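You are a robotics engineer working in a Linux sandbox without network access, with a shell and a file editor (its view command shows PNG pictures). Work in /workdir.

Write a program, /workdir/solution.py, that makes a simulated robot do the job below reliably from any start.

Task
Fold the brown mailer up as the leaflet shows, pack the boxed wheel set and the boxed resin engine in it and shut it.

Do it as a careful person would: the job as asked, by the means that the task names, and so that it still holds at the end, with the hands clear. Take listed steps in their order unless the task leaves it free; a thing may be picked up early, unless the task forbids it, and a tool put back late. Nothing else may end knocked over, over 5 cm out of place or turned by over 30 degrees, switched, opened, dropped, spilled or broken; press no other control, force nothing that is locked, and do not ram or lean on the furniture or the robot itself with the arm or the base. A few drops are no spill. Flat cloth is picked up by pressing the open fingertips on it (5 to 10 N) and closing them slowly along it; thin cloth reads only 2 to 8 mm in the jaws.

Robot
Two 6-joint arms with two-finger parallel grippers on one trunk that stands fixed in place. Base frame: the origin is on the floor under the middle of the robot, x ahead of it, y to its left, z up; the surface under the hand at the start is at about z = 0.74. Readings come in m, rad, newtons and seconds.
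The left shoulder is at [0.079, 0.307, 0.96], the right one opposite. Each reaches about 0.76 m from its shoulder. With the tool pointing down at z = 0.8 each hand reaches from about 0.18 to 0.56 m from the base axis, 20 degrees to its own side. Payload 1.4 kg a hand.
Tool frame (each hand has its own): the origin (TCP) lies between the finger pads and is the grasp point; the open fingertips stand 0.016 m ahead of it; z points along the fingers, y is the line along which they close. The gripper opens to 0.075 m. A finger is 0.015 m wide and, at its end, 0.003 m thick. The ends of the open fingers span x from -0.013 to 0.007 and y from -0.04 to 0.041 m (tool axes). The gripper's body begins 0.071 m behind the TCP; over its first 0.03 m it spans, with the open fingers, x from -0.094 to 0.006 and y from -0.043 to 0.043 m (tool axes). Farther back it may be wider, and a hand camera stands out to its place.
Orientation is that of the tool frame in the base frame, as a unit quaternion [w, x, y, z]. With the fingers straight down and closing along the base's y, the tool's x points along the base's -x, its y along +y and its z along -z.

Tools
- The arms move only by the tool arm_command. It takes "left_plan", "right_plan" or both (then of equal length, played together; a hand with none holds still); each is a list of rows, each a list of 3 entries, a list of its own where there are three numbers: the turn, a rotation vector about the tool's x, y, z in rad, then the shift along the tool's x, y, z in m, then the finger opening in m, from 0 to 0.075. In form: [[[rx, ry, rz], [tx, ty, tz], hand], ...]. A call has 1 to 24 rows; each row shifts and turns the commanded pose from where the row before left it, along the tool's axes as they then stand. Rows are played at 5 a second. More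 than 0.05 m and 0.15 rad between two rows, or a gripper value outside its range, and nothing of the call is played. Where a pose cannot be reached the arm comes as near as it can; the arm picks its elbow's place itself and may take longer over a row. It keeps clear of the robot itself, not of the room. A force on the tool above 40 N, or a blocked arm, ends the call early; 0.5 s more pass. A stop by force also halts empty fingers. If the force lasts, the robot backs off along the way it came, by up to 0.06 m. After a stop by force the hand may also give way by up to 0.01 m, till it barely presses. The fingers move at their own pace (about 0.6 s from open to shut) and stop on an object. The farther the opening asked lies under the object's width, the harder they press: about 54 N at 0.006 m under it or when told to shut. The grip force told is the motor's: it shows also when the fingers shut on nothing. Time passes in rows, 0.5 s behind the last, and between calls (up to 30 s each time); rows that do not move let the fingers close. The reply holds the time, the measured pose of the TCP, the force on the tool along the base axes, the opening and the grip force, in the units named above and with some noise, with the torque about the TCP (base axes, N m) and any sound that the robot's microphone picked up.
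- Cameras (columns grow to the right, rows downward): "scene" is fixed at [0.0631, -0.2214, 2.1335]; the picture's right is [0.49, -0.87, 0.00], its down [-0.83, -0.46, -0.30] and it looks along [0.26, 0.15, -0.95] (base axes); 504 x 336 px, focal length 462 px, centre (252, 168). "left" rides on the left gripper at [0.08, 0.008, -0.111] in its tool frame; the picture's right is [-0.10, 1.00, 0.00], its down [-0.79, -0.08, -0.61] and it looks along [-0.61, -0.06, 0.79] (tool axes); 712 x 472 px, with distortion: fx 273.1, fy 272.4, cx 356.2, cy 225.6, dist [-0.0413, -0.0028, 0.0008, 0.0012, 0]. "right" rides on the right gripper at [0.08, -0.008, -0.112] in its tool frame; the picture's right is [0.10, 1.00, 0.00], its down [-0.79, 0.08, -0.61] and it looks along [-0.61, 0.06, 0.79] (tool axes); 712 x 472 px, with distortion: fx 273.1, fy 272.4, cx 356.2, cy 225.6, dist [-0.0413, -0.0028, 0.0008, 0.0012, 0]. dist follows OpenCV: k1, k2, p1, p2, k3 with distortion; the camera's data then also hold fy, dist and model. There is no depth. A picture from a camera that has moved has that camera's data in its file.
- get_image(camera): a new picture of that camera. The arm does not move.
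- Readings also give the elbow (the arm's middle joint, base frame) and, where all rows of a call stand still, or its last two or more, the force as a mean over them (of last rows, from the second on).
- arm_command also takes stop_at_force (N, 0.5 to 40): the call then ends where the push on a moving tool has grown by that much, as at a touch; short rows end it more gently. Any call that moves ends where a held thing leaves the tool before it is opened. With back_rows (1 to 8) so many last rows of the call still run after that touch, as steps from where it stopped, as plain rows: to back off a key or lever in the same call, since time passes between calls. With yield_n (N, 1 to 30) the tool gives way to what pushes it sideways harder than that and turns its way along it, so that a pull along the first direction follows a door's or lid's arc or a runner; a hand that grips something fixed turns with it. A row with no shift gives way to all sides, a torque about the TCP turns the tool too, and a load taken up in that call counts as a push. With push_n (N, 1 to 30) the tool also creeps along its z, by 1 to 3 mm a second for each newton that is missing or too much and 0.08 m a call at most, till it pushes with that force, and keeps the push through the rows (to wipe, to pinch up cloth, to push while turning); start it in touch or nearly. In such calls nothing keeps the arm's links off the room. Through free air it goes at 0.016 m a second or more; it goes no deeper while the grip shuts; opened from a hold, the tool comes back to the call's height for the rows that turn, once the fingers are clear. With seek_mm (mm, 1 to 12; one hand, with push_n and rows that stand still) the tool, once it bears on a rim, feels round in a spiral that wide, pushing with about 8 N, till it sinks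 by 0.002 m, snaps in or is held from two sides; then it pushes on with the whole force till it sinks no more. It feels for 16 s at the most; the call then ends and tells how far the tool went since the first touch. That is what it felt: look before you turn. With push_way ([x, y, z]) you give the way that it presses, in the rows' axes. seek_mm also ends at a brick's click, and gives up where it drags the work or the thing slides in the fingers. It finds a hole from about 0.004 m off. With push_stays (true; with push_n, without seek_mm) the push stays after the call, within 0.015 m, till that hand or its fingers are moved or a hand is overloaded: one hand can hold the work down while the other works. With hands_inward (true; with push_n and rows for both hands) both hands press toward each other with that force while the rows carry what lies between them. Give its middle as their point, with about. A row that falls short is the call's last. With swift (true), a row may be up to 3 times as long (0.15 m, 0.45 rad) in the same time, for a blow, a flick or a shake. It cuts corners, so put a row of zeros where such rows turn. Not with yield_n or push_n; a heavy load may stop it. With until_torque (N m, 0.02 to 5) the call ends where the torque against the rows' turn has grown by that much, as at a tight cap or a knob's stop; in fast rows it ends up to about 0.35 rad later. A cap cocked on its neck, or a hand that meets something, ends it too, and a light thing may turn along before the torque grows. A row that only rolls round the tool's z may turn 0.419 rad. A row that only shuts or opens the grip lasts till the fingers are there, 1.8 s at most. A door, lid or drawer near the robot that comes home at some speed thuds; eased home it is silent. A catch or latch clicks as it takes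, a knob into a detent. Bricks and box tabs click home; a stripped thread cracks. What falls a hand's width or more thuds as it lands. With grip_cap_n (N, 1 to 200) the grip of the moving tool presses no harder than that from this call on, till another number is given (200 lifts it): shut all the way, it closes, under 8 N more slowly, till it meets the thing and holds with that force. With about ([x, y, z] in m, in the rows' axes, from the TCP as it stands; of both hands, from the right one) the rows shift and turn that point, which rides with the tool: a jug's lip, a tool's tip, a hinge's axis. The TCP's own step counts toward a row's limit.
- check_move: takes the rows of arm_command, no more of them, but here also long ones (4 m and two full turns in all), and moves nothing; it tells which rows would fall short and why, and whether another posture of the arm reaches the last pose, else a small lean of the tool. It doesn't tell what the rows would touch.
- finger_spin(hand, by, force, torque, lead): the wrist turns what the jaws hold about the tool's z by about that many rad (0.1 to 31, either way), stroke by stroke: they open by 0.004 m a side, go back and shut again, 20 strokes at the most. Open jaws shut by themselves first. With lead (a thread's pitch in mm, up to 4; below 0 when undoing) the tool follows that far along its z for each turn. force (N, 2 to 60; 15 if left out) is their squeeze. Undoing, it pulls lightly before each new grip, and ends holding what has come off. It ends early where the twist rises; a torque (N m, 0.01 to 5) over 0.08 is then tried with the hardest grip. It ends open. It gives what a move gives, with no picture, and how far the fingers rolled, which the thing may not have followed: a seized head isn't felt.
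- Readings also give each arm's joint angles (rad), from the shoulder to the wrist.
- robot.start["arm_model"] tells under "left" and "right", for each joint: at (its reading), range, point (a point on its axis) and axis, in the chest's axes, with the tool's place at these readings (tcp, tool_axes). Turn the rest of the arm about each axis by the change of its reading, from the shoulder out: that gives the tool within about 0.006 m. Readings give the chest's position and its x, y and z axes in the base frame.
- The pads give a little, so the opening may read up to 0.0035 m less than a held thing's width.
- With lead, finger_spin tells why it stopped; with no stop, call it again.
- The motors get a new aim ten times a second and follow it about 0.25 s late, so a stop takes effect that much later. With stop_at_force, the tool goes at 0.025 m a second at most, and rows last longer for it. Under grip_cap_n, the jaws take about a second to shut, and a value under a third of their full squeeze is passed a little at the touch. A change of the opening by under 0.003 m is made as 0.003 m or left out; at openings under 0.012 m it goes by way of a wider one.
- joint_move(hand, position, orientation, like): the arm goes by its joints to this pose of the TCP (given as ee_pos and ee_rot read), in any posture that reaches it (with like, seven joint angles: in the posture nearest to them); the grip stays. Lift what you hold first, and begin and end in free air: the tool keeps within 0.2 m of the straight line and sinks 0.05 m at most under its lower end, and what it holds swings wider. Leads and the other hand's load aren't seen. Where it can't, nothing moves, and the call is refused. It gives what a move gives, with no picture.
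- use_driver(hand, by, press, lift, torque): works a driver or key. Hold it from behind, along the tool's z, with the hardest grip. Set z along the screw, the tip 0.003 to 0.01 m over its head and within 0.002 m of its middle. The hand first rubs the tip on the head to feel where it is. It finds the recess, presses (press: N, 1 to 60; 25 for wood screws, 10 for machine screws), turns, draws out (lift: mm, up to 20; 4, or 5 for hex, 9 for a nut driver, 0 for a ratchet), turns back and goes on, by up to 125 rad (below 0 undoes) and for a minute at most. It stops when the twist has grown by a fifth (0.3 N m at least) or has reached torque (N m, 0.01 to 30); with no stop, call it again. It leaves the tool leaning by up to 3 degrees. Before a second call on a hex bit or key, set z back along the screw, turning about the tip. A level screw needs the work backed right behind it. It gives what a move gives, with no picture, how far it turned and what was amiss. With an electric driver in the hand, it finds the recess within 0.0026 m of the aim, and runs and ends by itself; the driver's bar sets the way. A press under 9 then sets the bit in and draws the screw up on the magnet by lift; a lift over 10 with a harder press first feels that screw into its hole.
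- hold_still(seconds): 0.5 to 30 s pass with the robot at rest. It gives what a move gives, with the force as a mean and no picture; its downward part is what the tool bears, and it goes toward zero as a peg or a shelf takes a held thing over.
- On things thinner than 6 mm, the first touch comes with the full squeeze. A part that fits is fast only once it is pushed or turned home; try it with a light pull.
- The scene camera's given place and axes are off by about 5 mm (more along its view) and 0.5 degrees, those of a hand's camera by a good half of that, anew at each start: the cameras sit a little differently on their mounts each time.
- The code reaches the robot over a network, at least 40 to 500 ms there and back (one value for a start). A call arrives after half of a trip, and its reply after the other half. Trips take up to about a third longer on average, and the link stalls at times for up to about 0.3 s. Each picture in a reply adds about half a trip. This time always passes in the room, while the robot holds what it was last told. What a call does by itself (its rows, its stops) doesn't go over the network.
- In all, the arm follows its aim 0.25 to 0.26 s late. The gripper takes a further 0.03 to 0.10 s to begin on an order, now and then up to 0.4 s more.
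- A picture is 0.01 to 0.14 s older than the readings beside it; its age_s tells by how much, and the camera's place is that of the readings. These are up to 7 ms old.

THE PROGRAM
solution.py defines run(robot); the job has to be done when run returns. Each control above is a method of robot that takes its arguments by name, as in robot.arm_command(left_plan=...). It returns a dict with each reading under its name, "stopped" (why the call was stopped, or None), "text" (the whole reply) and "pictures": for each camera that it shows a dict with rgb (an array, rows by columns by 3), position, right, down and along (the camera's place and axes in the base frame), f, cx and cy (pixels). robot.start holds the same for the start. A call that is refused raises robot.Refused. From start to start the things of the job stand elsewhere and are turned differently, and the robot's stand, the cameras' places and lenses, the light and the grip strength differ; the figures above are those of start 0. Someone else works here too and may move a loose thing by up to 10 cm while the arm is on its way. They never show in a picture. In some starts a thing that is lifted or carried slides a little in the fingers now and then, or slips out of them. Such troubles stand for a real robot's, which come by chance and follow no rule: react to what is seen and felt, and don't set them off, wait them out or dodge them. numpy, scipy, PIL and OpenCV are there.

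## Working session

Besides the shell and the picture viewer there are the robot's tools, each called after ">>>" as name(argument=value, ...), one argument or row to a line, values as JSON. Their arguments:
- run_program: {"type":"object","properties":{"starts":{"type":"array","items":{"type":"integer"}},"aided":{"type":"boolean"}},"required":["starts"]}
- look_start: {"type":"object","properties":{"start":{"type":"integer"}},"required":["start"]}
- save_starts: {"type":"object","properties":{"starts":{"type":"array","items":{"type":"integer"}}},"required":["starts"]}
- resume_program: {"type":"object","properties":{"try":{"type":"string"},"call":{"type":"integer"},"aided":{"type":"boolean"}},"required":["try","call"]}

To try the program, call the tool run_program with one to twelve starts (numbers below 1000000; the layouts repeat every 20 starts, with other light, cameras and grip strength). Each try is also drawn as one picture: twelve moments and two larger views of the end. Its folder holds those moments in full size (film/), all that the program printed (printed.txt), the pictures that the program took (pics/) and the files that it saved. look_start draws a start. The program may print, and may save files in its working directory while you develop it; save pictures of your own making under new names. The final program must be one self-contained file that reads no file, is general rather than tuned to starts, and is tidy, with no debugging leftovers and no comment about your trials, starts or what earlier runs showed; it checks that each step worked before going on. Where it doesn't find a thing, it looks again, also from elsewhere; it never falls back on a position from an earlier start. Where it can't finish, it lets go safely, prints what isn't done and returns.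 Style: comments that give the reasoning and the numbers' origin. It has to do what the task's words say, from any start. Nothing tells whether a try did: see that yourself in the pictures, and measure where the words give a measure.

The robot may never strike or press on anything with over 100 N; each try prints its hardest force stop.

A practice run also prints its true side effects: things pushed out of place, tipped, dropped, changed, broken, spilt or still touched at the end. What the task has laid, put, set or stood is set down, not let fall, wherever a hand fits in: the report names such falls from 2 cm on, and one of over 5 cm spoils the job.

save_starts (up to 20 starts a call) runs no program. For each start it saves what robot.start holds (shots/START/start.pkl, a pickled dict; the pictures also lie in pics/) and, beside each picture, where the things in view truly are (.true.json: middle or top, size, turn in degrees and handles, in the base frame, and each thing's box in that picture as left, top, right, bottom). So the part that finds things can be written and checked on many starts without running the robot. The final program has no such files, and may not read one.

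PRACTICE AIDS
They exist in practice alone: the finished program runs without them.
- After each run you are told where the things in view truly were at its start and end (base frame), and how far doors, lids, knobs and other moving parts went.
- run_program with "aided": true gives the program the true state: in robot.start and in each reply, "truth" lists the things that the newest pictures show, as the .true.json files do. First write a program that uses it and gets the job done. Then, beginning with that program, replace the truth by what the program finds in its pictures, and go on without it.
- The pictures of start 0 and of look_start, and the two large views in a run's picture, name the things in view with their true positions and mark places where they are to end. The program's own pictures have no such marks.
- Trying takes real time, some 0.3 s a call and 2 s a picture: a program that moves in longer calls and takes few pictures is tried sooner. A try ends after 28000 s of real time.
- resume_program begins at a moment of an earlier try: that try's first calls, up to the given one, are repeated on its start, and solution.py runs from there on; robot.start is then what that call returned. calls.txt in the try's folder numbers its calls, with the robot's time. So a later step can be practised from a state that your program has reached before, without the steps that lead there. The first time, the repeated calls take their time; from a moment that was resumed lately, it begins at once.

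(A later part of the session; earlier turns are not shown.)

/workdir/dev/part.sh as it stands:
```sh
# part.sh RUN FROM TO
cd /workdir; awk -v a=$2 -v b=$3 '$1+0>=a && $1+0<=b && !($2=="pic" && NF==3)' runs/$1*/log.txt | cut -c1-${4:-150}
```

>>> run_program(
  starts=[23,30,31,32,33,37],
  aided=true,
)

```text
start 23: the program ran to its end; ended at 1278 s after 568 calls; force stops 0; side effects: none; picture: runs/094_start23/film.png
truly, at the start (base frame, m): brown mailer middle [0.384, -0.044, 0.741], turned -118.0 degrees; boxed wheel set middle [0.58, 0.222, 0.749], turned -167.0 degrees; brown mailer inside top [0.387, -0.046, 0.743], turned -118.0 degrees; boxed resin engine middle [0.573, -0.329, 0.749], turned 27.0 degrees; brown mailer right inner wall middle [0.293, -0.216, 0.741], turned to 0.0 degrees (shut 90.0, open 0.0); brown mailer right wall top middle [0.309, -0.186, 0.741], turned to 0.0 degrees (shut 90.0, open 0.0); brown mailer left front ear middle [0.361, 0.098, 0.741], turned to -0.0 degrees (shut 90.0, open 0.0); brown mailer right back ear middle [0.407, -0.186, 0.741], turned to 0.0 degrees (shut 90.0, open 0.0); brown mailer right lid wing middle [0.489, -0.219, 0.741], turned to 0.0 degrees (shut 90.0, open 0.0); brown mailer left inner wall middle [0.474, 0.128, 0.741], turned to 0.0 degrees (shut 90.0, open 0.0); folded blue t-shirt middle [0.61, 0.653, 0.771], turned -89.0 degrees; brown mailer right outer wall middle [0.325, -0.155, 0.741], turned to -0.0 degrees (shut 90.0, open 0.0)
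truly, at the end (base frame, m): brown mailer left wall top middle [0.368, 0.091, 0.805], turned to 89.9 degrees (shut 90.0, open 0.0); brown mailer left outer wall middle [0.368, 0.094, 0.773], turned to 89.6 degrees (shut 90.0, open 0.0); brown mailer right wall top middle [0.38, -0.089, 0.804], turned to 93.4 degrees (shut 90.0, open 0.0); brown mailer left inner wall middle [0.368, 0.087, 0.774], turned to 89.4 degrees (shut 90.0, open 0.0); brown mailer left lid wing middle [0.369, 0.08, 0.779], turned to 95.2 degrees (shut 90.0, open 0.0); brown mailer right outer wall middle [0.38, -0.093, 0.773], turned to 89.6 degrees (shut 90.0, open 0.0); brown mailer right inner wall middle [0.38, -0.086, 0.773], turned to 86.0 degrees (shut 90.0, open 0.0); folded blue t-shirt middle [0.61, 0.653, 0.771], turned -89.0 degrees; folded blue t-shirt middle [0.613, 0.657, 0.75], turned -91.0 degrees; brown mailer lid middle [0.374, 0.001, 0.802], turned to 91.2 degrees (shut 90.0, open 0.0); brown mailer front wall middle [0.317, -0.003, 0.773], turned to 89.2 degrees (shut 90.0, open 0.0)
truly, parts that move: brown mailer right inner wall turns from 90 (shut) to 0 (open) degrees: 0 at the start, 0 to 140.5 on the way, 86 at the end; brown mailer right wall top turns from 90 (shut) to 0 (open) degrees: 0 at the start, -1.1 to 94.9 on the way, 93.4 at the end; brown mailer left front ear turns from 90 (shut) to 0 (open) degrees: -0 at the start, -26.3 to 115.6 on the way, 89.5 at the end; brown mailer right back ear turns from 90 (shut) to 0 (open) degrees: 0 at the start, -4.3 to 133 on the way, 89.5 at the end; brown mailer right lid wing turns from 90 (shut) to 0 (open) degrees: 0 at the start, -5.1 to 167.9 on the way, 94.2 at the end; brown mailer left inner wall turns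 from 90 (shut) to 0 (open) degrees: 0 at the start, 0 to 136.2 on the way, 89.4 at the end; brown mailer right outer wall turns from 90 (shut) to 0 (open) degrees: -0 at the start, -0.7 to 105.8 on the way, 89.6 at the end; brown mailer right front ear turns from 90 (shut) to 0 (open) degrees: -0 at the start, -26.3 to 140.9 on the way, 89.5 at the end

start 30: the program ran to its end; ended at 430 s after 224 calls; force stops 1, the hardest at 48 N; side effects: none; picture: runs/094_start30/film.png
truly, at the start (base frame, m): brown mailer middle [0.276, -0.022, 0.741], turned -89.0 degrees; boxed wheel set middle [0.388, 0.24, 0.749], turned -169.0 degrees; brown mailer inside top [0.28, -0.022, 0.743], turned -89.0 degrees; boxed resin engine middle [0.477, -0.295, 0.749], turned -16.0 degrees; brown mailer left wall top middle [0.274, 0.138, 0.741], turned to 0.0 degrees (shut 90.0, open 0.0); brown mailer left outer wall middle [0.274, 0.103, 0.741], turned to -0.0 degrees (shut 90.0, open 0.0); brown mailer left inner wall middle [0.273, 0.172, 0.741], turned to 0.0 degrees (shut 90.0, open 0.0); brown mailer left back ear middle [0.361, 0.095, 0.741], turned to 0.0 degrees (shut 90.0, open 0.0); brown mailer left front ear middle [0.188, 0.092, 0.741], turned to -0.0 degrees (shut 90.0, open 0.0); brown mailer left lid wing middle [0.449, 0.086, 0.741], turned to 0.0 degrees (shut 90.0, open 0.0); brown mailer back wall middle [0.364, -0.02, 0.741], turned to -0.0 degrees (shut 90.0, open 0.0); brown mailer front wall middle [0.188, -0.023, 0.741], turned to 0.0 degrees (shut 90.0, open 0.0); brown mailer lid middle [0.45, -0.019, 0.741], turned to -0.0 degrees (shut 90.0, open 0.0); brown mailer tuck flap middle [0.533, -0.018, 0.741], turned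 to -0.0 degrees (shut 90.0, open 0.0); brown mailer right back ear middle [0.364, -0.135, 0.741], turned to 0.0 degrees (shut 90.0, open 0.0); brown mailer right inner wall middle [0.279, -0.216, 0.741], turned to 0.0 degrees (shut 90.0, open 0.0)
truly, at the end (base frame, m): brown mailer middle [0.361, -0.009, 0.742], turned -93.0 degrees; boxed wheel set middle [0.449, 0.342, 0.749], turned -169.0 degrees; brown mailer inside top [0.365, -0.009, 0.743], turned -93.0 degrees; boxed resin engine middle [0.446, -0.343, 0.749], turned -17.0 degrees; brown mailer left front ear middle [0.292, 0.107, 0.769], turned to -29.8 degrees (shut 90.0, open 0.0); brown mailer right front ear middle [0.281, -0.116, 0.769], turned to -29.8 degrees (shut 90.0, open 0.0); brown mailer left inner wall middle [0.37, 0.183, 0.753], turned to 21.1 degrees (shut 90.0, open 0.0); brown mailer right inner wall middle [0.351, -0.2, 0.753], turned to 20.7 degrees (shut 90.0, open 0.0); brown mailer left back ear middle [0.433, 0.09, 0.777], turned to 60.0 degrees (shut 90.0, open 0.0); brown mailer left wall top middle [0.369, 0.151, 0.742], turned to -0.5 degrees (shut 90.0, open 0.0); brown mailer left outer wall middle [0.367, 0.116, 0.742], turned to 0.1 degrees (shut 90.0, open 0.0); brown mailer right outer wall middle [0.355, -0.133, 0.742], turned to -0.0 degrees (shut 90.0, open 0.0); brown mailer right wall top middle [0.353, -0.168, 0.742], turned to 0.5 degrees (shut 90.0, open 0.0); brown mailer front wall middle [0.298, -0.005, 0.772], turned to 78.6 degrees (shut 90.0, open 0.0); brown mailer right back ear middle [0.436, -0.127, 0.759], turned to -1.3 degrees (shut 90.0, open 0.0); brown mailer left lid wing middle [0.517, 0.089, 0.812], turned to -1.3 degrees (shut 90.0, open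 0.0)
truly, parts that move: brown mailer left wall top turns from 90 (shut) to 0 (open) degrees: 0 at the start, -0.5 to 1.8 on the way, -0.5 at the end; brown mailer left outer wall turns from 90 (shut) to 0 (open) degrees: -0 at the start, -0.2 to 0.7 on the way, 0.1 at the end; brown mailer left inner wall turns from 90 (shut) to 0 (open) degrees: 0 at the start, 0 to 58 on the way, 21.1 at the end; brown mailer left back ear turns from 90 (shut) to 0 (open) degrees: 0 at the start, 0 to 111.7 on the way, 60 at the end; brown mailer left front ear turns from 90 (shut) to 0 (open) degrees: -0 at the start, -64.4 to 1.3 on the way, -29.8 at the end; brown mailer left lid wing turns from 90 (shut) to 0 (open) degrees: 0 at the start, -7.2 to 0.3 on the way, -1.3 at the end; brown mailer back wall turns from 90 (shut) to 0 (open) degrees: -0 at the start, -0 to 90.1 on the way, 37.1 at the end; brown mailer front wall turns from 90 (shut) to 0 (open) degrees: 0 at the start, 0 to 157 on the way, 78.6 at the end
EXC

start 31: the program ran to its end; ended at 1040 s after 424 calls; force stops 1, the hardest at 40 N; side effects: none; picture: runs/094_start31/film.png
truly, at the start (base frame, m): brown mailer middle [0.315, 0.055, 0.741], turned -100.0 degrees; boxed wheel set middle [0.482, 0.265, 0.749], turned -141.0 degrees; brown mailer inside top [0.319, 0.055, 0.743], turned -100.0 degrees; boxed resin engine middle [0.568, -0.283, 0.749], turned 60.0 degrees; brown mailer left outer wall middle [0.336, 0.179, 0.741], turned to -0.0 degrees (shut 90.0, open 0.0); brown mailer left wall top middle [0.342, 0.213, 0.741], turned to 0.0 degrees (shut 90.0, open 0.0); brown mailer left inner wall middle [0.347, 0.247, 0.741], turned to 0.0 degrees (shut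 90.0, open 0.0); brown mailer left back ear middle [0.42, 0.154, 0.741], turned to 0.0 degrees (shut 90.0, open 0.0); brown mailer left front ear middle [0.249, 0.183, 0.741], turned to -0.0 degrees (shut 90.0, open 0.0); brown mailer back wall middle [0.402, 0.041, 0.741], turned to -0.0 degrees (shut 90.0, open 0.0); brown mailer left lid wing middle [0.505, 0.13, 0.741], turned to 0.0 degrees (shut 90.0, open 0.0); brown mailer front wall middle [0.228, 0.07, 0.741], turned to 0.0 degrees (shut 90.0, open 0.0); brown mailer lid middle [0.487, 0.026, 0.741], turned to -0.0 degrees (shut 90.0, open 0.0); brown mailer right outer wall middle [0.294, -0.068, 0.741], turned to -0.0 degrees (shut 90.0, open 0.0); brown mailer right back ear middle [0.381, -0.072, 0.741], turned to 0.0 degrees (shut 90.0, open 0.0); brown mailer right front ear middle [0.21, -0.043, 0.741], turned to -0.0 degrees (shut 90.0, open 0.0)
truly, at the end (base frame, m): brown mailer middle [0.401, 0.04, 0.741], turned -85.0 degrees; boxed wheel set middle [0.456, 0.349, 0.749], turned -145.0 degrees; brown mailer inside top [0.405, 0.041, 0.743], turned -85.0 degrees; boxed resin engine middle [0.449, -0.34, 0.749], turned 59.0 degrees; brown mailer right lid wing middle [0.473, -0.056, 0.861], turned to 26.2 degrees (shut 90.0, open 0.0); brown mailer right inner wall middle [0.409, -0.051, 0.815], turned to 37.3 degrees (shut 90.0, open 0.0); brown mailer left lid wing middle [0.468, 0.152, 0.857], turned to -10.4 degrees (shut 90.0, open 0.0); brown mailer left wall top middle [0.393, 0.13, 0.805], turned to 82.8 degrees (shut 90.0, open 0.0); brown mailer right wall top middle [0.412, -0.081, 0.8], turned to 58.3 degrees (shut 90.0, open 0.0); brown mailer right front ear middle [0.377,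 -0.054, 0.773], turned to 86.4 degrees (shut 90.0, open 0.0); brown mailer left outer wall middle [0.393, 0.134, 0.773], turned to 89.6 degrees (shut 90.0, open 0.0); brown mailer left inner wall middle [0.393, 0.126, 0.774], turned to 96.5 degrees (shut 90.0, open 0.0); brown mailer tuck flap middle [0.493, 0.049, 0.938], turned to -0.0 degrees (shut 90.0, open 0.0); brown mailer right outer wall middle [0.411, -0.068, 0.769], turned to 61.3 degrees (shut 90.0, open 0.0); brown mailer lid middle [0.473, 0.047, 0.858], turned to -11.3 degrees (shut 90.0, open 0.0); brown mailer right back ear middle [0.442, -0.048, 0.773], turned to 86.0 degrees (shut 90.0, open 0.0)
truly, parts that move: brown mailer left outer wall turns from 90 (shut) to 0 (open) degrees: -0 at the start, -0 to 94.5 on the way, 89.6 at the end; brown mailer left wall top turns from 90 (shut) to 0 (open) degrees: 0 at the start, -1.3 to 84.3 on the way, 82.8 at the end; brown mailer left inner wall turns from 90 (shut) to 0 (open) degrees: 0 at the start, -0.1 to 139.9 on the way, 96.5 at the end; brown mailer left back ear turns from 90 (shut) to 0 (open) degrees: 0 at the start, -8.8 to 116.1 on the way, 89.5 at the end; brown mailer left front ear turns from 90 (shut) to 0 (open) degrees: -0 at the start, -21.8 to 115.1 on the way, 89.5 at the end; brown mailer back wall turns from 90 (shut) to 0 (open) degrees: -0 at the start, -0.1 to 92.6 on the way, 86.1 at the end; brown mailer left lid wing turns from 90 (shut) to 0 (open) degrees: 0 at the start, -24 to 0.2 on the way, -10.4 at the end; brown mailer front wall turns from 90 (shut) to 0 (open) degrees: 0 at the start, 0 to 144.5 on the way, 88 at the end
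EXC

start 32: the program ran to its end; ended at 1159 s after 540 calls; force stops 0; side effects: none; picture: runs/094_start32/film.png
truly, at the start (base frame, m): brown mailer middle [0.316, 0.052, 0.741], turned -81.0 degrees; boxed wheel set middle [0.509, 0.297, 0.749], turned 158.0 degrees; brown mailer inside top [0.32, 0.053, 0.743], turned -81.0 degrees; boxed resin engine middle [0.502, -0.194, 0.749], turned -144.0 degrees; brown mailer right front ear middle [0.249, -0.075, 0.741], turned to -0.0 degrees (shut 90.0, open 0.0); brown mailer right outer wall middle [0.336, -0.071, 0.741], turned to -0.0 degrees (shut 90.0, open 0.0); brown mailer right wall top middle [0.341, -0.106, 0.741], turned to 0.0 degrees (shut 90.0, open 0.0); brown mailer front wall middle [0.23, 0.038, 0.741], turned to 0.0 degrees (shut 90.0, open 0.0); brown mailer right inner wall middle [0.347, -0.139, 0.741], turned to 0.0 degrees (shut 90.0, open 0.0); brown mailer right back ear middle [0.42, -0.048, 0.741], turned to 0.0 degrees (shut 90.0, open 0.0); brown mailer back wall middle [0.403, 0.066, 0.741], turned to -0.0 degrees (shut 90.0, open 0.0); brown mailer left front ear middle [0.213, 0.152, 0.741], turned to -0.0 degrees (shut 90.0, open 0.0); brown mailer left outer wall middle [0.297, 0.176, 0.741], turned to -0.0 degrees (shut 90.0, open 0.0); brown mailer right lid wing middle [0.506, -0.024, 0.741], turned to 0.0 degrees (shut 90.0, open 0.0); brown mailer lid middle [0.489, 0.08, 0.741], turned to -0.0 degrees (shut 90.0, open 0.0); brown mailer left back ear middle [0.384, 0.179, 0.741], turned to 0.0 degrees (shut 90.0, open 0.0)
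truly, at the end (base frame, m): brown mailer right wall top middle [0.402, -0.093, 0.804], turned to 92.0 degrees (shut 90.0, open 0.0); brown mailer left wall top middle [0.399, 0.088, 0.804], turned to 93.3 degrees (shut 90.0, open 0.0); brown mailer right outer wall middle [0.402, -0.096, 0.773], turned to 89.6 degrees (shut 90.0, open 0.0); brown mailer left outer wall middle [0.398, 0.091, 0.773], turned to 89.6 degrees (shut 90.0, open 0.0); brown mailer right inner wall middle [0.401, -0.089, 0.773], turned to 87.4 degrees (shut 90.0, open 0.0); brown mailer left inner wall middle [0.399, 0.084, 0.773], turned to 86.0 degrees (shut 90.0, open 0.0); brown mailer left lid wing middle [0.4, 0.078, 0.779], turned to 93.5 degrees (shut 90.0, open 0.0); folded blue t-shirt middle [0.56, 0.703, 0.771], turned -89.0 degrees; folded blue t-shirt middle [0.563, 0.707, 0.75], turned -91.0 degrees; brown mailer lid middle [0.4, -0.002, 0.802], turned to 91.2 degrees (shut 90.0, open 0.0); brown mailer front wall middle [0.343, -0.003, 0.773], turned to 89.2 degrees (shut 90.0, open 0.0)
truly, parts that move: brown mailer right front ear turns from 90 (shut) to 0 (open) degrees: -0 at the start, -29.6 to 149 on the way, 89.5 at the end; brown mailer right outer wall turns from 90 (shut) to 0 (open) degrees: -0 at the start, -0.9 to 109.4 on the way, 89.6 at the end; brown mailer right wall top turns from 90 (shut) to 0 (open) degrees: 0 at the start, -1.6 to 93.3 on the way, 92 at the end; brown mailer front wall turns from 90 (shut) to 0 (open) degrees: 0 at the start, 0 to 147.6 on the way, 89.2 at the end; brown mailer right inner wall turns from 90 (shut) to 0 (open) degrees: 0 at the start, -0.1 to 139.8 on the way, 87.4 at the end; brown mailer right back ear turns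 from 90 (shut) to 0 (open) degrees: 0 at the start, -4.2 to 142 on the way, 89.5 at the end; brown mailer back wall turns from 90 (shut) to 0 (open) degrees: -0 at the start, -0.1 to 93 on the way, 91.2 at the end; brown mailer left front ear turns from 90 (shut) to 0 (open) degrees: -0 at the start, -29.6 to 115.8 on the way, 89.5 at the end

start 33: the program ran to its end; ended at 907 s after 390 calls; force stops 0; side effects: none; picture: runs/094_start33/film.png
truly, at the start (base frame, m): brown mailer middle [0.336, 0.039, 0.741], turned -87.0 degrees; boxed wheel set middle [0.502, 0.267, 0.749], turned 129.0 degrees; brown mailer inside top [0.34, 0.039, 0.743], turned -87.0 degrees; boxed resin engine middle [0.51, -0.259, 0.749], turned -137.0 degrees; brown mailer left back ear middle [0.416, 0.159, 0.741], turned to 0.0 degrees (shut 90.0, open 0.0); brown mailer left wall top middle [0.328, 0.199, 0.741], turned to 0.0 degrees (shut 90.0, open 0.0); brown mailer left outer wall middle [0.329, 0.164, 0.741], turned to -0.0 degrees (shut 90.0, open 0.0); brown mailer left inner wall middle [0.326, 0.233, 0.741], turned to 0.0 degrees (shut 90.0, open 0.0); brown mailer left lid wing middle [0.505, 0.153, 0.741], turned to 0.0 degrees (shut 90.0, open 0.0); brown mailer left front ear middle [0.243, 0.149, 0.741], turned to -0.0 degrees (shut 90.0, open 0.0); brown mailer back wall middle [0.424, 0.044, 0.741], turned to -0.0 degrees (shut 90.0, open 0.0); brown mailer lid middle [0.51, 0.048, 0.741], turned to -0.0 degrees (shut 90.0, open 0.0); brown mailer front wall middle [0.248, 0.035, 0.741], turned to 0.0 degrees (shut 90.0, open 0.0); brown mailer tuck flap middle [0.593, 0.053, 0.741], turned to -0.0 degrees (shut 90.0, open 0.0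); brown mailer right back ear middle [0.429, -0.071, 0.741], turned to 0.0 degrees (shut 90.0, open 0.0); brown mailer right outer wall middle [0.343, -0.086, 0.741], turned to -0.0 degrees (shut 90.0, open 0.0)
truly, at the end (base frame, m): brown mailer middle [0.387, 0.035, 0.741], turned -85.0 degrees; boxed wheel set middle [0.448, 0.35, 0.749], turned 130.0 degrees; brown mailer inside top [0.391, 0.035, 0.743], turned -85.0 degrees; boxed resin engine middle [0.445, -0.342, 0.749], turned -137.0 degrees; brown mailer left lid wing middle [0.453, 0.147, 0.857], turned to -11.0 degrees (shut 90.0, open 0.0); brown mailer right lid wing middle [0.458, -0.061, 0.861], turned to 28.5 degrees (shut 90.0, open 0.0); brown mailer left wall top middle [0.378, 0.125, 0.804], turned to 93.5 degrees (shut 90.0, open 0.0); brown mailer right inner wall middle [0.395, -0.052, 0.815], turned to 35.9 degrees (shut 90.0, open 0.0); brown mailer right wall top middle [0.398, -0.083, 0.801], turned to 58.6 degrees (shut 90.0, open 0.0); brown mailer left outer wall middle [0.378, 0.128, 0.773], turned to 89.6 degrees (shut 90.0, open 0.0); brown mailer left inner wall middle [0.379, 0.121, 0.773], turned to 85.9 degrees (shut 90.0, open 0.0); brown mailer right front ear middle [0.364, -0.059, 0.772], turned to 86.9 degrees (shut 90.0, open 0.0); brown mailer tuck flap middle [0.478, 0.044, 0.938], turned to -0.0 degrees (shut 90.0, open 0.0); brown mailer right outer wall middle [0.397, -0.071, 0.77], turned to 64.7 degrees (shut 90.0, open 0.0); brown mailer lid middle [0.459, 0.042, 0.858], turned to -10.9 degrees (shut 90.0, open 0.0); brown mailer right back ear middle [0.429, -0.053, 0.773], turned to 86.5 degrees (shut 90.0, open 0.0)
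truly, parts that move: brown mailer left back ear turns from 90 (shut) to 0 (open) degrees: 0 at the start, -9.6 to 114.5 on the way, 89.5 at the end; brown mailer left wall top turns from 90 (shut) to 0 (open) degrees: 0 at the start, -1.4 to 94.9 on the way, 93.5 at the end; brown mailer left outer wall turns from 90 (shut) to 0 (open) degrees: -0 at the start, -0 to 94.3 on the way, 89.6 at the end; brown mailer left inner wall turns from 90 (shut) to 0 (open) degrees: 0 at the start, 0 to 139.1 on the way, 85.9 at the end; brown mailer left lid wing turns from 90 (shut) to 0 (open) degrees: 0 at the start, -24.6 to 0.1 on the way, -11 at the end; brown mailer left front ear turns from 90 (shut) to 0 (open) degrees: -0 at the start, -28.1 to 115.2 on the way, 89.5 at the end; brown mailer back wall turns from 90 (shut) to 0 (open) degrees: -0 at the start, -0.1 to 93 on the way, 86.4 at the end; brown mailer lid turns from 90 (shut) to 0 (open) degrees: -0 at the start, -24 to 0.9 on the way, -10.9 at the end
EXC

start 37: the program ran to its end; ended at 1057 s after 438 calls; force stops 0; side effects: none; picture: runs/094_start37/film.png
truly, at the start (base frame, m): brown mailer middle [0.312, 0.01, 0.741], turned -78.0 degrees; boxed wheel set middle [0.518, 0.26, 0.749], turned 20.0 degrees; brown mailer inside top [0.316, 0.011, 0.743], turned -78.0 degrees; boxed resin engine middle [0.52, -0.241, 0.749], turned -102.0 degrees; folded blue t-shirt middle [0.51, 0.653, 0.771], turned -89.0 degrees; folded blue t-shirt middle [0.513, 0.657, 0.75], turned -91.0 degrees; brown mailer right inner wall middle [0.352, -0.18, 0.741], turned to 0.0 degrees (shut 90.0, open 0.0); brown mailer left inner wall middle [0.273, 0.2, 0.741], turned to 0.0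 degrees (shut 90.0, open 0.0); brown mailer right wall top middle [0.345, -0.146, 0.741], turned to 0.0 degrees (shut 90.0, open 0.0); brown mailer right front ear middle [0.251, -0.12, 0.741], turned to -0.0 degrees (shut 90.0, open 0.0); brown mailer right outer wall middle [0.338, -0.112, 0.741], turned to -0.0 degrees (shut 90.0, open 0.0); brown mailer left wall top middle [0.28, 0.167, 0.741], turned to 0.0 degrees (shut 90.0, open 0.0); brown mailer left back ear middle [0.374, 0.14, 0.741], turned to 0.0 degrees (shut 90.0, open 0.0)
truly, at the end (base frame, m): brown mailer middle [0.394, 0.017, 0.741], turned -87.0 degrees; boxed wheel set middle [0.454, 0.344, 0.749], turned 21.0 degrees; brown mailer inside top [0.398, 0.017, 0.743], turned -87.0 degrees; boxed resin engine middle [0.449, -0.347, 0.749], turned -103.0 degrees; brown mailer right lid wing middle [0.463, -0.083, 0.86], turned to 22.2 degrees (shut 90.0, open 0.0); brown mailer right inner wall middle [0.399, -0.075, 0.815], turned to 35.8 degrees (shut 90.0, open 0.0); brown mailer left wall top middle [0.39, 0.107, 0.805], turned to 82.5 degrees (shut 90.0, open 0.0); brown mailer right wall top middle [0.4, -0.104, 0.8], turned to 58.5 degrees (shut 90.0, open 0.0); brown mailer left lid wing middle [0.466, 0.126, 0.857], turned to -10.8 degrees (shut 90.0, open 0.0); brown mailer right front ear middle [0.367, -0.076, 0.772], turned to 86.7 degrees (shut 90.0, open 0.0); brown mailer left outer wall middle [0.39, 0.111, 0.773], turned to 89.6 degrees (shut 90.0, open 0.0); brown mailer left inner wall middle [0.39, 0.104, 0.774], turned to 96.7 degrees (shut 90.0, open 0.0); brown mailer right outer wall middle [0.4, -0.091, 0.769], turned to 61.2 degrees (shut 90.0, open 0.0); brown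 mailer tuck flap middle [0.486, 0.022, 0.938], turned to -0.0 degrees (shut 90.0, open 0.0); brown mailer lid middle [0.467, 0.021, 0.858], turned to -11.2 degrees (shut 90.0, open 0.0); brown mailer right back ear middle [0.432, -0.073, 0.773], turned to 86.1 degrees (shut 90.0, open 0.0)
truly, parts that move: brown mailer right inner wall turns from 90 (shut) to 0 (open) degrees: 0 at the start, -0.1 to 63.9 on the way, 35.8 at the end; brown mailer left inner wall turns from 90 (shut) to 0 (open) degrees: 0 at the start, -0.1 to 138.9 on the way, 96.7 at the end; brown mailer right wall top turns from 90 (shut) to 0 (open) degrees: 0 at the start, -1.7 to 100.6 on the way, 58.5 at the end; brown mailer right front ear turns from 90 (shut) to 0 (open) degrees: -0 at the start, -25.7 to 147.5 on the way, 86.7 at the end; brown mailer right outer wall turns from 90 (shut) to 0 (open) degrees: -0 at the start, -0 to 109.2 on the way, 61.2 at the end; brown mailer left wall top turns from 90 (shut) to 0 (open) degrees: 0 at the start, -1.4 to 84 on the way, 82.5 at the end; brown mailer left back ear turns from 90 (shut) to 0 (open) degrees: 0 at the start, -9.2 to 115 on the way, 89.5 at the end; brown mailer left outer wall turns from 90 (shut) to 0 (open) degrees: -0 at the start, -0.1 to 94.8 on the way, 89.6 at the end
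EXC
```

```bash
cd /workdir; python3 dev/steps.py 094_start30 5 | cut -c1-250;  for s in 31 33 37; do python3 dev/steps.py 094_start$s 9 | cut -c1-200 | grep -v "raise\|bend"; done; python3 dev/steps.py 094_start23 19 | cut -c1-250 | grep -v "raise\|bend"
```

```text
05:07:39
== 094_start30
165 tip front up t=294: (359,-8,0,-3,0)F28
175 stand front up t=314: (360,-8,0,-2,0)F86 lfe-30 rfe-30
186 fold left front ear t=343: (360,-8,1,-2,0)F79
200 fold left front ear t=376: [{'stopped': 'stopped in row 7 (left hand): the force on the tool passe 205] !a move ended early: stopped in row 7 (left hand): the force on the tool passed its (361,-8,1,-3,0)
210 fold left front ear t=397: (361,-9,1,-3,0) END ), ('step', 'raise Failure(what)')] Failure('fold the left front ear')
05:07:39
== 094_start31
259 stand back up t=583: (401,4,1,-1,0)B78 lbe66 lw-11 rw9
277 fold right back ear t=637: (401,4,1,-1,0)rbe66
330 roll left side ears t=786: (402,3,0,-1,0)lfe98 lbe97 lo94 lt11 li52 (403,2,0,-2,0)F90 lfe90 lbe91 lo90 li57 rfe88 (403,-1,1,-1,0)B90 L-5 lt57 li123 rfe84 rbe87 ro46 [click 368] (408,3,0,1,0)lt83 l
375 roll right side ears t=893: !the inner wall jams (404,16,0,2,0)L-4 ro61 rt58 ri37
394 roll right side ears t=952: !the inner wall jams (404,28,0,3,0)L-10 rw25
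05:07:39
== 094_start33
225 stand back up t=480: (387,5,1,1,0)B78 lbe64 lw-11 rw7
243 fold right back ear t=532: (386,5,1,0,0)rbe65
296 roll left side ears t=673: (388,3,0,1,0)lfe98 lbe96 lo93 lt11 li53 (389,1,0,1,0)F90 lfe90 lbe91 rfe87 (388,-2,1,1,1)B90 L-6 lt57 li122 rbe86 ro44 [click 334] (391,0,0,3,0)lt94 li86
341 roll right side ears t=774: !the inner wall jams (393,12,0,3,0)ro61 rt58 ri35
358 roll right side ears t=822: [lost 364] !the inner wall jams (390,23,0,3,0)L-9 rw21
05:07:39
== 094_start37
336 roll left side ears t=790: (409,-7,0,2,0)lfe99 lbe97 lo94 lt11 li52 (410,-8,0,2,0)F90 lfe90 lbe91 lo90 li56 rfe88 (410,-12,1,2,0)B91 L-5 lt57 li122 rbe87 ro46 [click 374] (415,-8,0,4,0)lt83 li97
381 roll right side ears t=898: !the inner wall jams (419,5,0,5,0)ro61 rt58 ri35
408 roll right side ears t=970: !the inner wall jams (395,6,0,3,0)L-9 rw19
05:07:39
== 094_start23
228 fold right front ear t=477: (373,3,1,-3,0)rfe65
254 stand back up t=531: (393,1,1,2,0)B77 lbe65 lw-12
272 fold right back ear t=582: (393,1,1,3,0)rbe66
325 roll left side ears t=722: (394,1,0,3,0)lfe97 lbe96 lo93 lt11 li53 (395,-2,0,3,0)F89 lfe90 lbe91 rfe86 ro54 [lost 348] (396,-5,2,3,1)B91 lt56 li123 rbe87 ro40 [click 364] (400,-3,0,5,0)lt86 li93 ro44
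371 roll right side ears t=824: (393,1,3,5,2)L-4 rfe90 rbe90 ro90 rt57 ri123 [click 393] (395,-1,0,5,0)rt94 ri86 (395,-1,0,5,0)lt90 li89
421 pack t=947: wheel (453,344,0,-167,0) (397,0,0,0,0) wheel (402,35,3,-179,0)
440 pack t=981: resin (573,-329,0,27,0) (397,0,0,0,0) resin (401,-34,3,1,0)
459 crease left wing lid t=1016: (395,0,0,1,0)lw62
476 crease right wing lid t=1060: (393,1,0,2,0)rw63
493 crease tuck flap t=1104: (392,2,0,3,0)T54
510 fold tuck flap in t=1146: (392,2,0,3,0)T86
518 fold right wing in t=1168: (389,2,0,4,0)rw94
531 fold left wing in t=1199: (388,2,0,4,0)lw95
544 shut lid t=1234: (387,2,0,4,0)L67 T119 (374,1,0,4,0)L91 T89
```

```bash
cd /workdir; sh dev/part.sh 094_start33 341 356 150 | grep -v " pic "; echo; sh dev/part.sh 094_start23 371 386 150 | grep -v " pic ";  echo; grep -n "STEP.*roll" runs/094_start32/log.txt; sh dev/part.sh 094_start30 177 182 150; sh dev/part.sh 094_start33 300 302 150;  sh dev/part.sh 094_start33 317 323 150
```

```text
342  R -115,413,183 F0.3,-0.1,0.2  
343  L -8,39,13 F-0.0,-0.3,0.1 g4/0 M=(392,0,0,2,0) 
344  L -10,41,1 F0.2,-0.8,-16.1 g4/0  
345  R -7,182,83|-7,220,23 F-0.4,0.5,0.2 g71/0  
346  R 7,66,80|7,100,38 F-0.9,-1.5,-1.3 g54/0 M=(399,7,0,7,0) rt=27 ro=90 ri=32 rfe=90 rbe=90 B=87 
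347  R 8,73,52|8,88,46 F0.7,-1.2,-4.7 g16/5 rt=100 ri=44 
348  R 8,76,50|8,88,48 F-0.1,0.2,-6.0 g12/51 ri=58 
349  R 13,73,46|13,88,43 F2.9,-2.3,-6.4 g15/4 rt=99 ri=59 
350  R 10,75,46|10,88,43 F-1.9,1.2,-2.2 g14/57 ri=60 
351  L -7,47,131 F0.0,-0.2,-0.4 g4/0 M=(399,8,0,6,0) ro=89 ri=61 rbe=89 L=1 
352  R 5,72,45|4,86,44 F0.0,1.4,-4.1 g14/57 M=(396,10,1,4,0) ri=62 rfe=89 B=88 
353  R -3,133,93|-3,172,33 F-1.2,1.7,0.6 g71/0 M=(393,12,0,3,0) rt=58 ro=61 ri=35 L=0 rfe=86 rbe=86 
354  L -6,37,134|-6,57,129 F0.0,-0.1,-0.1 g20/0 R -3,131,95|-3,172,32 F-0.2,0.4,0.2 g75/0  
355  L -25,46,219|-25,66,214 F-0.1,0.0,0.1 g20/0 R -21,169,160|-21,210,97 F-1.4,1.8,0.7 g75/0  
356  L -60,144,200 F-0.2,0.2,0.3 R -58,144,201 F-0.1,-0.1,-0.6  

372  R -137,407,183 F0.0,-0.3,0.5  
373  L -10,39,11 F-0.2,0.5,1.3 g4/0  
374  L -13,40,-1 F0.3,-0.3,-15.0 g4/0  
375  R -5,186,83|-5,225,22 F0.5,-0.7,-0.4 g72/0  
376  R -2,63,81|-1,97,38 F0.9,-2.2,-2.5 g55/0 rt=13 ri=56 ro=90 rfe=90 rbe=90 
377  R 7,78,51|7,93,45 F1.8,-2.1,-6.1 g15/5 M=(400,-2,0,5,0) rt=10 ri=140 rw=0 
378  R 11,78,48|11,90,46 F-0.9,0.1,-4.2 g11/59 M=(402,0,0,7,0) rt=28 ri=135 rw=2 
379  R 17,76,43|17,92,40 F2.1,-1.7,-4.0 g16/2 rt=25 ri=134 B=88 
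380  R 11,81,42|11,91,40 F-3.4,0.3,-0.1 g11/51 M=(401,-1,0,6,0) rt=42 ri=129 
381  L -12,41,128 F-0.2,0.3,0.4 g4/0 M=(398,0,14,5,8) rt=56 ri=123 rw=0 L=-4 B~103 
382  R 4,81,42|4,89,42 F-0.9,0.0,-3.1 g8/58 M=(393,1,3,5,2) B=88 
383  L -59,144,201 F0.2,0.1,-0.6 rt=57 
386  L -3,-30,81|-3,-21,70 F-0.1,0.2,0.2 g14/0 ri=122 

380:STEP 308 roll the left side over the ears t=653
430:STEP 353 roll the right side over the ears t=748
177  L 27,60,15 F0.0,-0.1,-0.4 g4/0  
178  L 23,64,-1 F0.0,-0.4,-22.0 g4/0  
179  R -126,37,14|-90,40,20 F-0.1,-0.3,-1.1 g36/0 F=26 
180  R -49,34,54|-13,37,60 F3.4,0.3,0.3 g36/1 M=(360,-8,0,-2,0) F=96 
181  R -7,34,23|29,37,29 F3.5,-2.8,-12.2 g36/0 F=157 lfe=-64 rfe=-64 
182  R -82,35,46|-47,38,52 F-0.1,-0.1,0.3 g36/0 F=86 rfe=-30 lfe=-30 
300  L -8,188,81|-9,227,21 F1.9,-2.6,-1.3 g72/0  
301  L -4,60,81|-3,93,37 F0.2,0.1,-1.7 g55/0 lt=11 li=52 lo=94 lfe=100 lbe=98 B=58 
302  R -11,52,129 F-0.1,0.1,0.1 g4/0 M=(388,4,0,1,0) lfe=99 lbe=97 
317  R 46,96,50 F-0.1,-0.2,-0.0 g2/57 M=(388,3,1,2,0) lt=12 rbe=80 li=57 lbe=90 rfe=86 
318  R 18,88,35 F0.7,0.1,-5.4 g2/57 M=(388,2,0,1,0) rbe=90 B~89 
319  L 2,75,46|2,91,40 F0.6,-0.5,-3.3 g17/7 M=(388,-1,1,2,0) lt=14 li=139 rbe=91 rfe=85 lw=-12 
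320  L 2,81,42|2,91,40 F-0.9,-0.4,-3.1 g11/57 lt=42 li=129 rfe=86 lw=-11 
321  R 19,77,35|19,103,35 F-0.6,0.3,-0.1 g26/0 M=(389,-1,12,2,7) lt=55 li=124 rbe=86 ro=36 rfe=83 B=90 
322  R 3,78,98|3,104,98 F0.6,-0.2,-0.7 g26/0 M=(388,-1,13,1,8) lt=56 li=123 rfe=84 ro=44 
323  L 2,82,41|2,90,41 F-1.3,-0.2,-2.7 g8/57 M=(388,-2,1,1,1) lt=57 
```

```bash
cd /workdir; sh dev/part.sh 094_start30 189 196 130; sh dev/part.sh 094_start30 203 206 330; for s in 23 31 32 33 37; do grep -A8 "STEP.*stand the front" runs/094_start$s/log.txt | grep "^[0-9]*  R" | sed -n 3,4p | cut -c1-120; done
```

```text
189  L -30,112,80|-78,127,77 F0.0,-0.6,-0.9 g50/0  
190  L -35,108,51|-83,124,49 F1.6,-5.7,-11.3 g50/1 lfe=-29 F=78 
191  L -54,111,38 F0.5,0.5,-0.2 F=79 
192  L -35,79,27 F0.2,-0.1,0.1  
193  L -35,79,27 F0.2,-0.1,0.1  
194  L -35,99,34 F-0.1,0.0,0.2  
195  L -30,82,32|-40,121,32 F-0.1,0.2,1.2 g40/0  
196  L -26,83,123|-36,122,123 F-0.0,-0.1,0.4 g40/0  
203  L -40,112,81|-87,127,72 F-0.1,0.1,0.8 g50/0  
204  L -38,107,57|-85,123,48 F3.4,-8.7,-16.9 g50/0 F=78 
205  L -88,125,50 F5.6,-11.3,-23.3 lfe=-28 {'stopped': 'stopped in row 7 (left hand): the force on the tool passed its limit at 48 N (the readings are from after the stop); the commanded pose is now the measured one'}
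206  L -86,124,49|-101,129,49 F0.6,-0.3,-0.1 g16/0 R -40,151,3|35,151,3 F-0.0,0.0,0.2 g75/0 M=(361,-8,1,-3,0) 
208  R -49,37,54|-14,40,59 F3.5,0.1,0.1 g36/1 F=97 
209  R -13,17,30|22,20,35 F4.6,-0.7,-12.3 g36/1 F=146 lfe=-26 rfe=-26 
213  R -48,38,54|-11,41,60 F3.2,0.0,0.1 g37/1 M=(377,7,0,-2,0) F=97 
214  R -13,21,30|23,23,35 F5.0,-1.8,-13.4 g37/1 F=144 lfe=-22 rfe=-22 
191  R -49,37,54|-13,40,60 F3.3,-0.2,0.1 g37/2 M=(378,0,0,-1,0) F=94 
192  R -9,33,27|27,36,33 F4.4,-3.7,-14.4 g37/0 F=148 lfe=-30 rfe=-30 
181  R -47,38,55|-11,40,61 F3.5,-0.9,-1.0 g36/2 M=(372,9,0,0,0) F=92 
182  R -8,36,27|28,39,33 F3.7,-3.9,-14.4 g36/1 F=147 lfe=-28 rfe=-28 
207  R -50,37,53|-13,40,59 F3.5,-0.0,0.0 g37/2 M=(373,-4,0,-2,0) F=97 
208  R -14,18,29|23,20,35 F4.7,-0.9,-12.6 g37/1 F=146 lfe=-26 rfe=-26 
```

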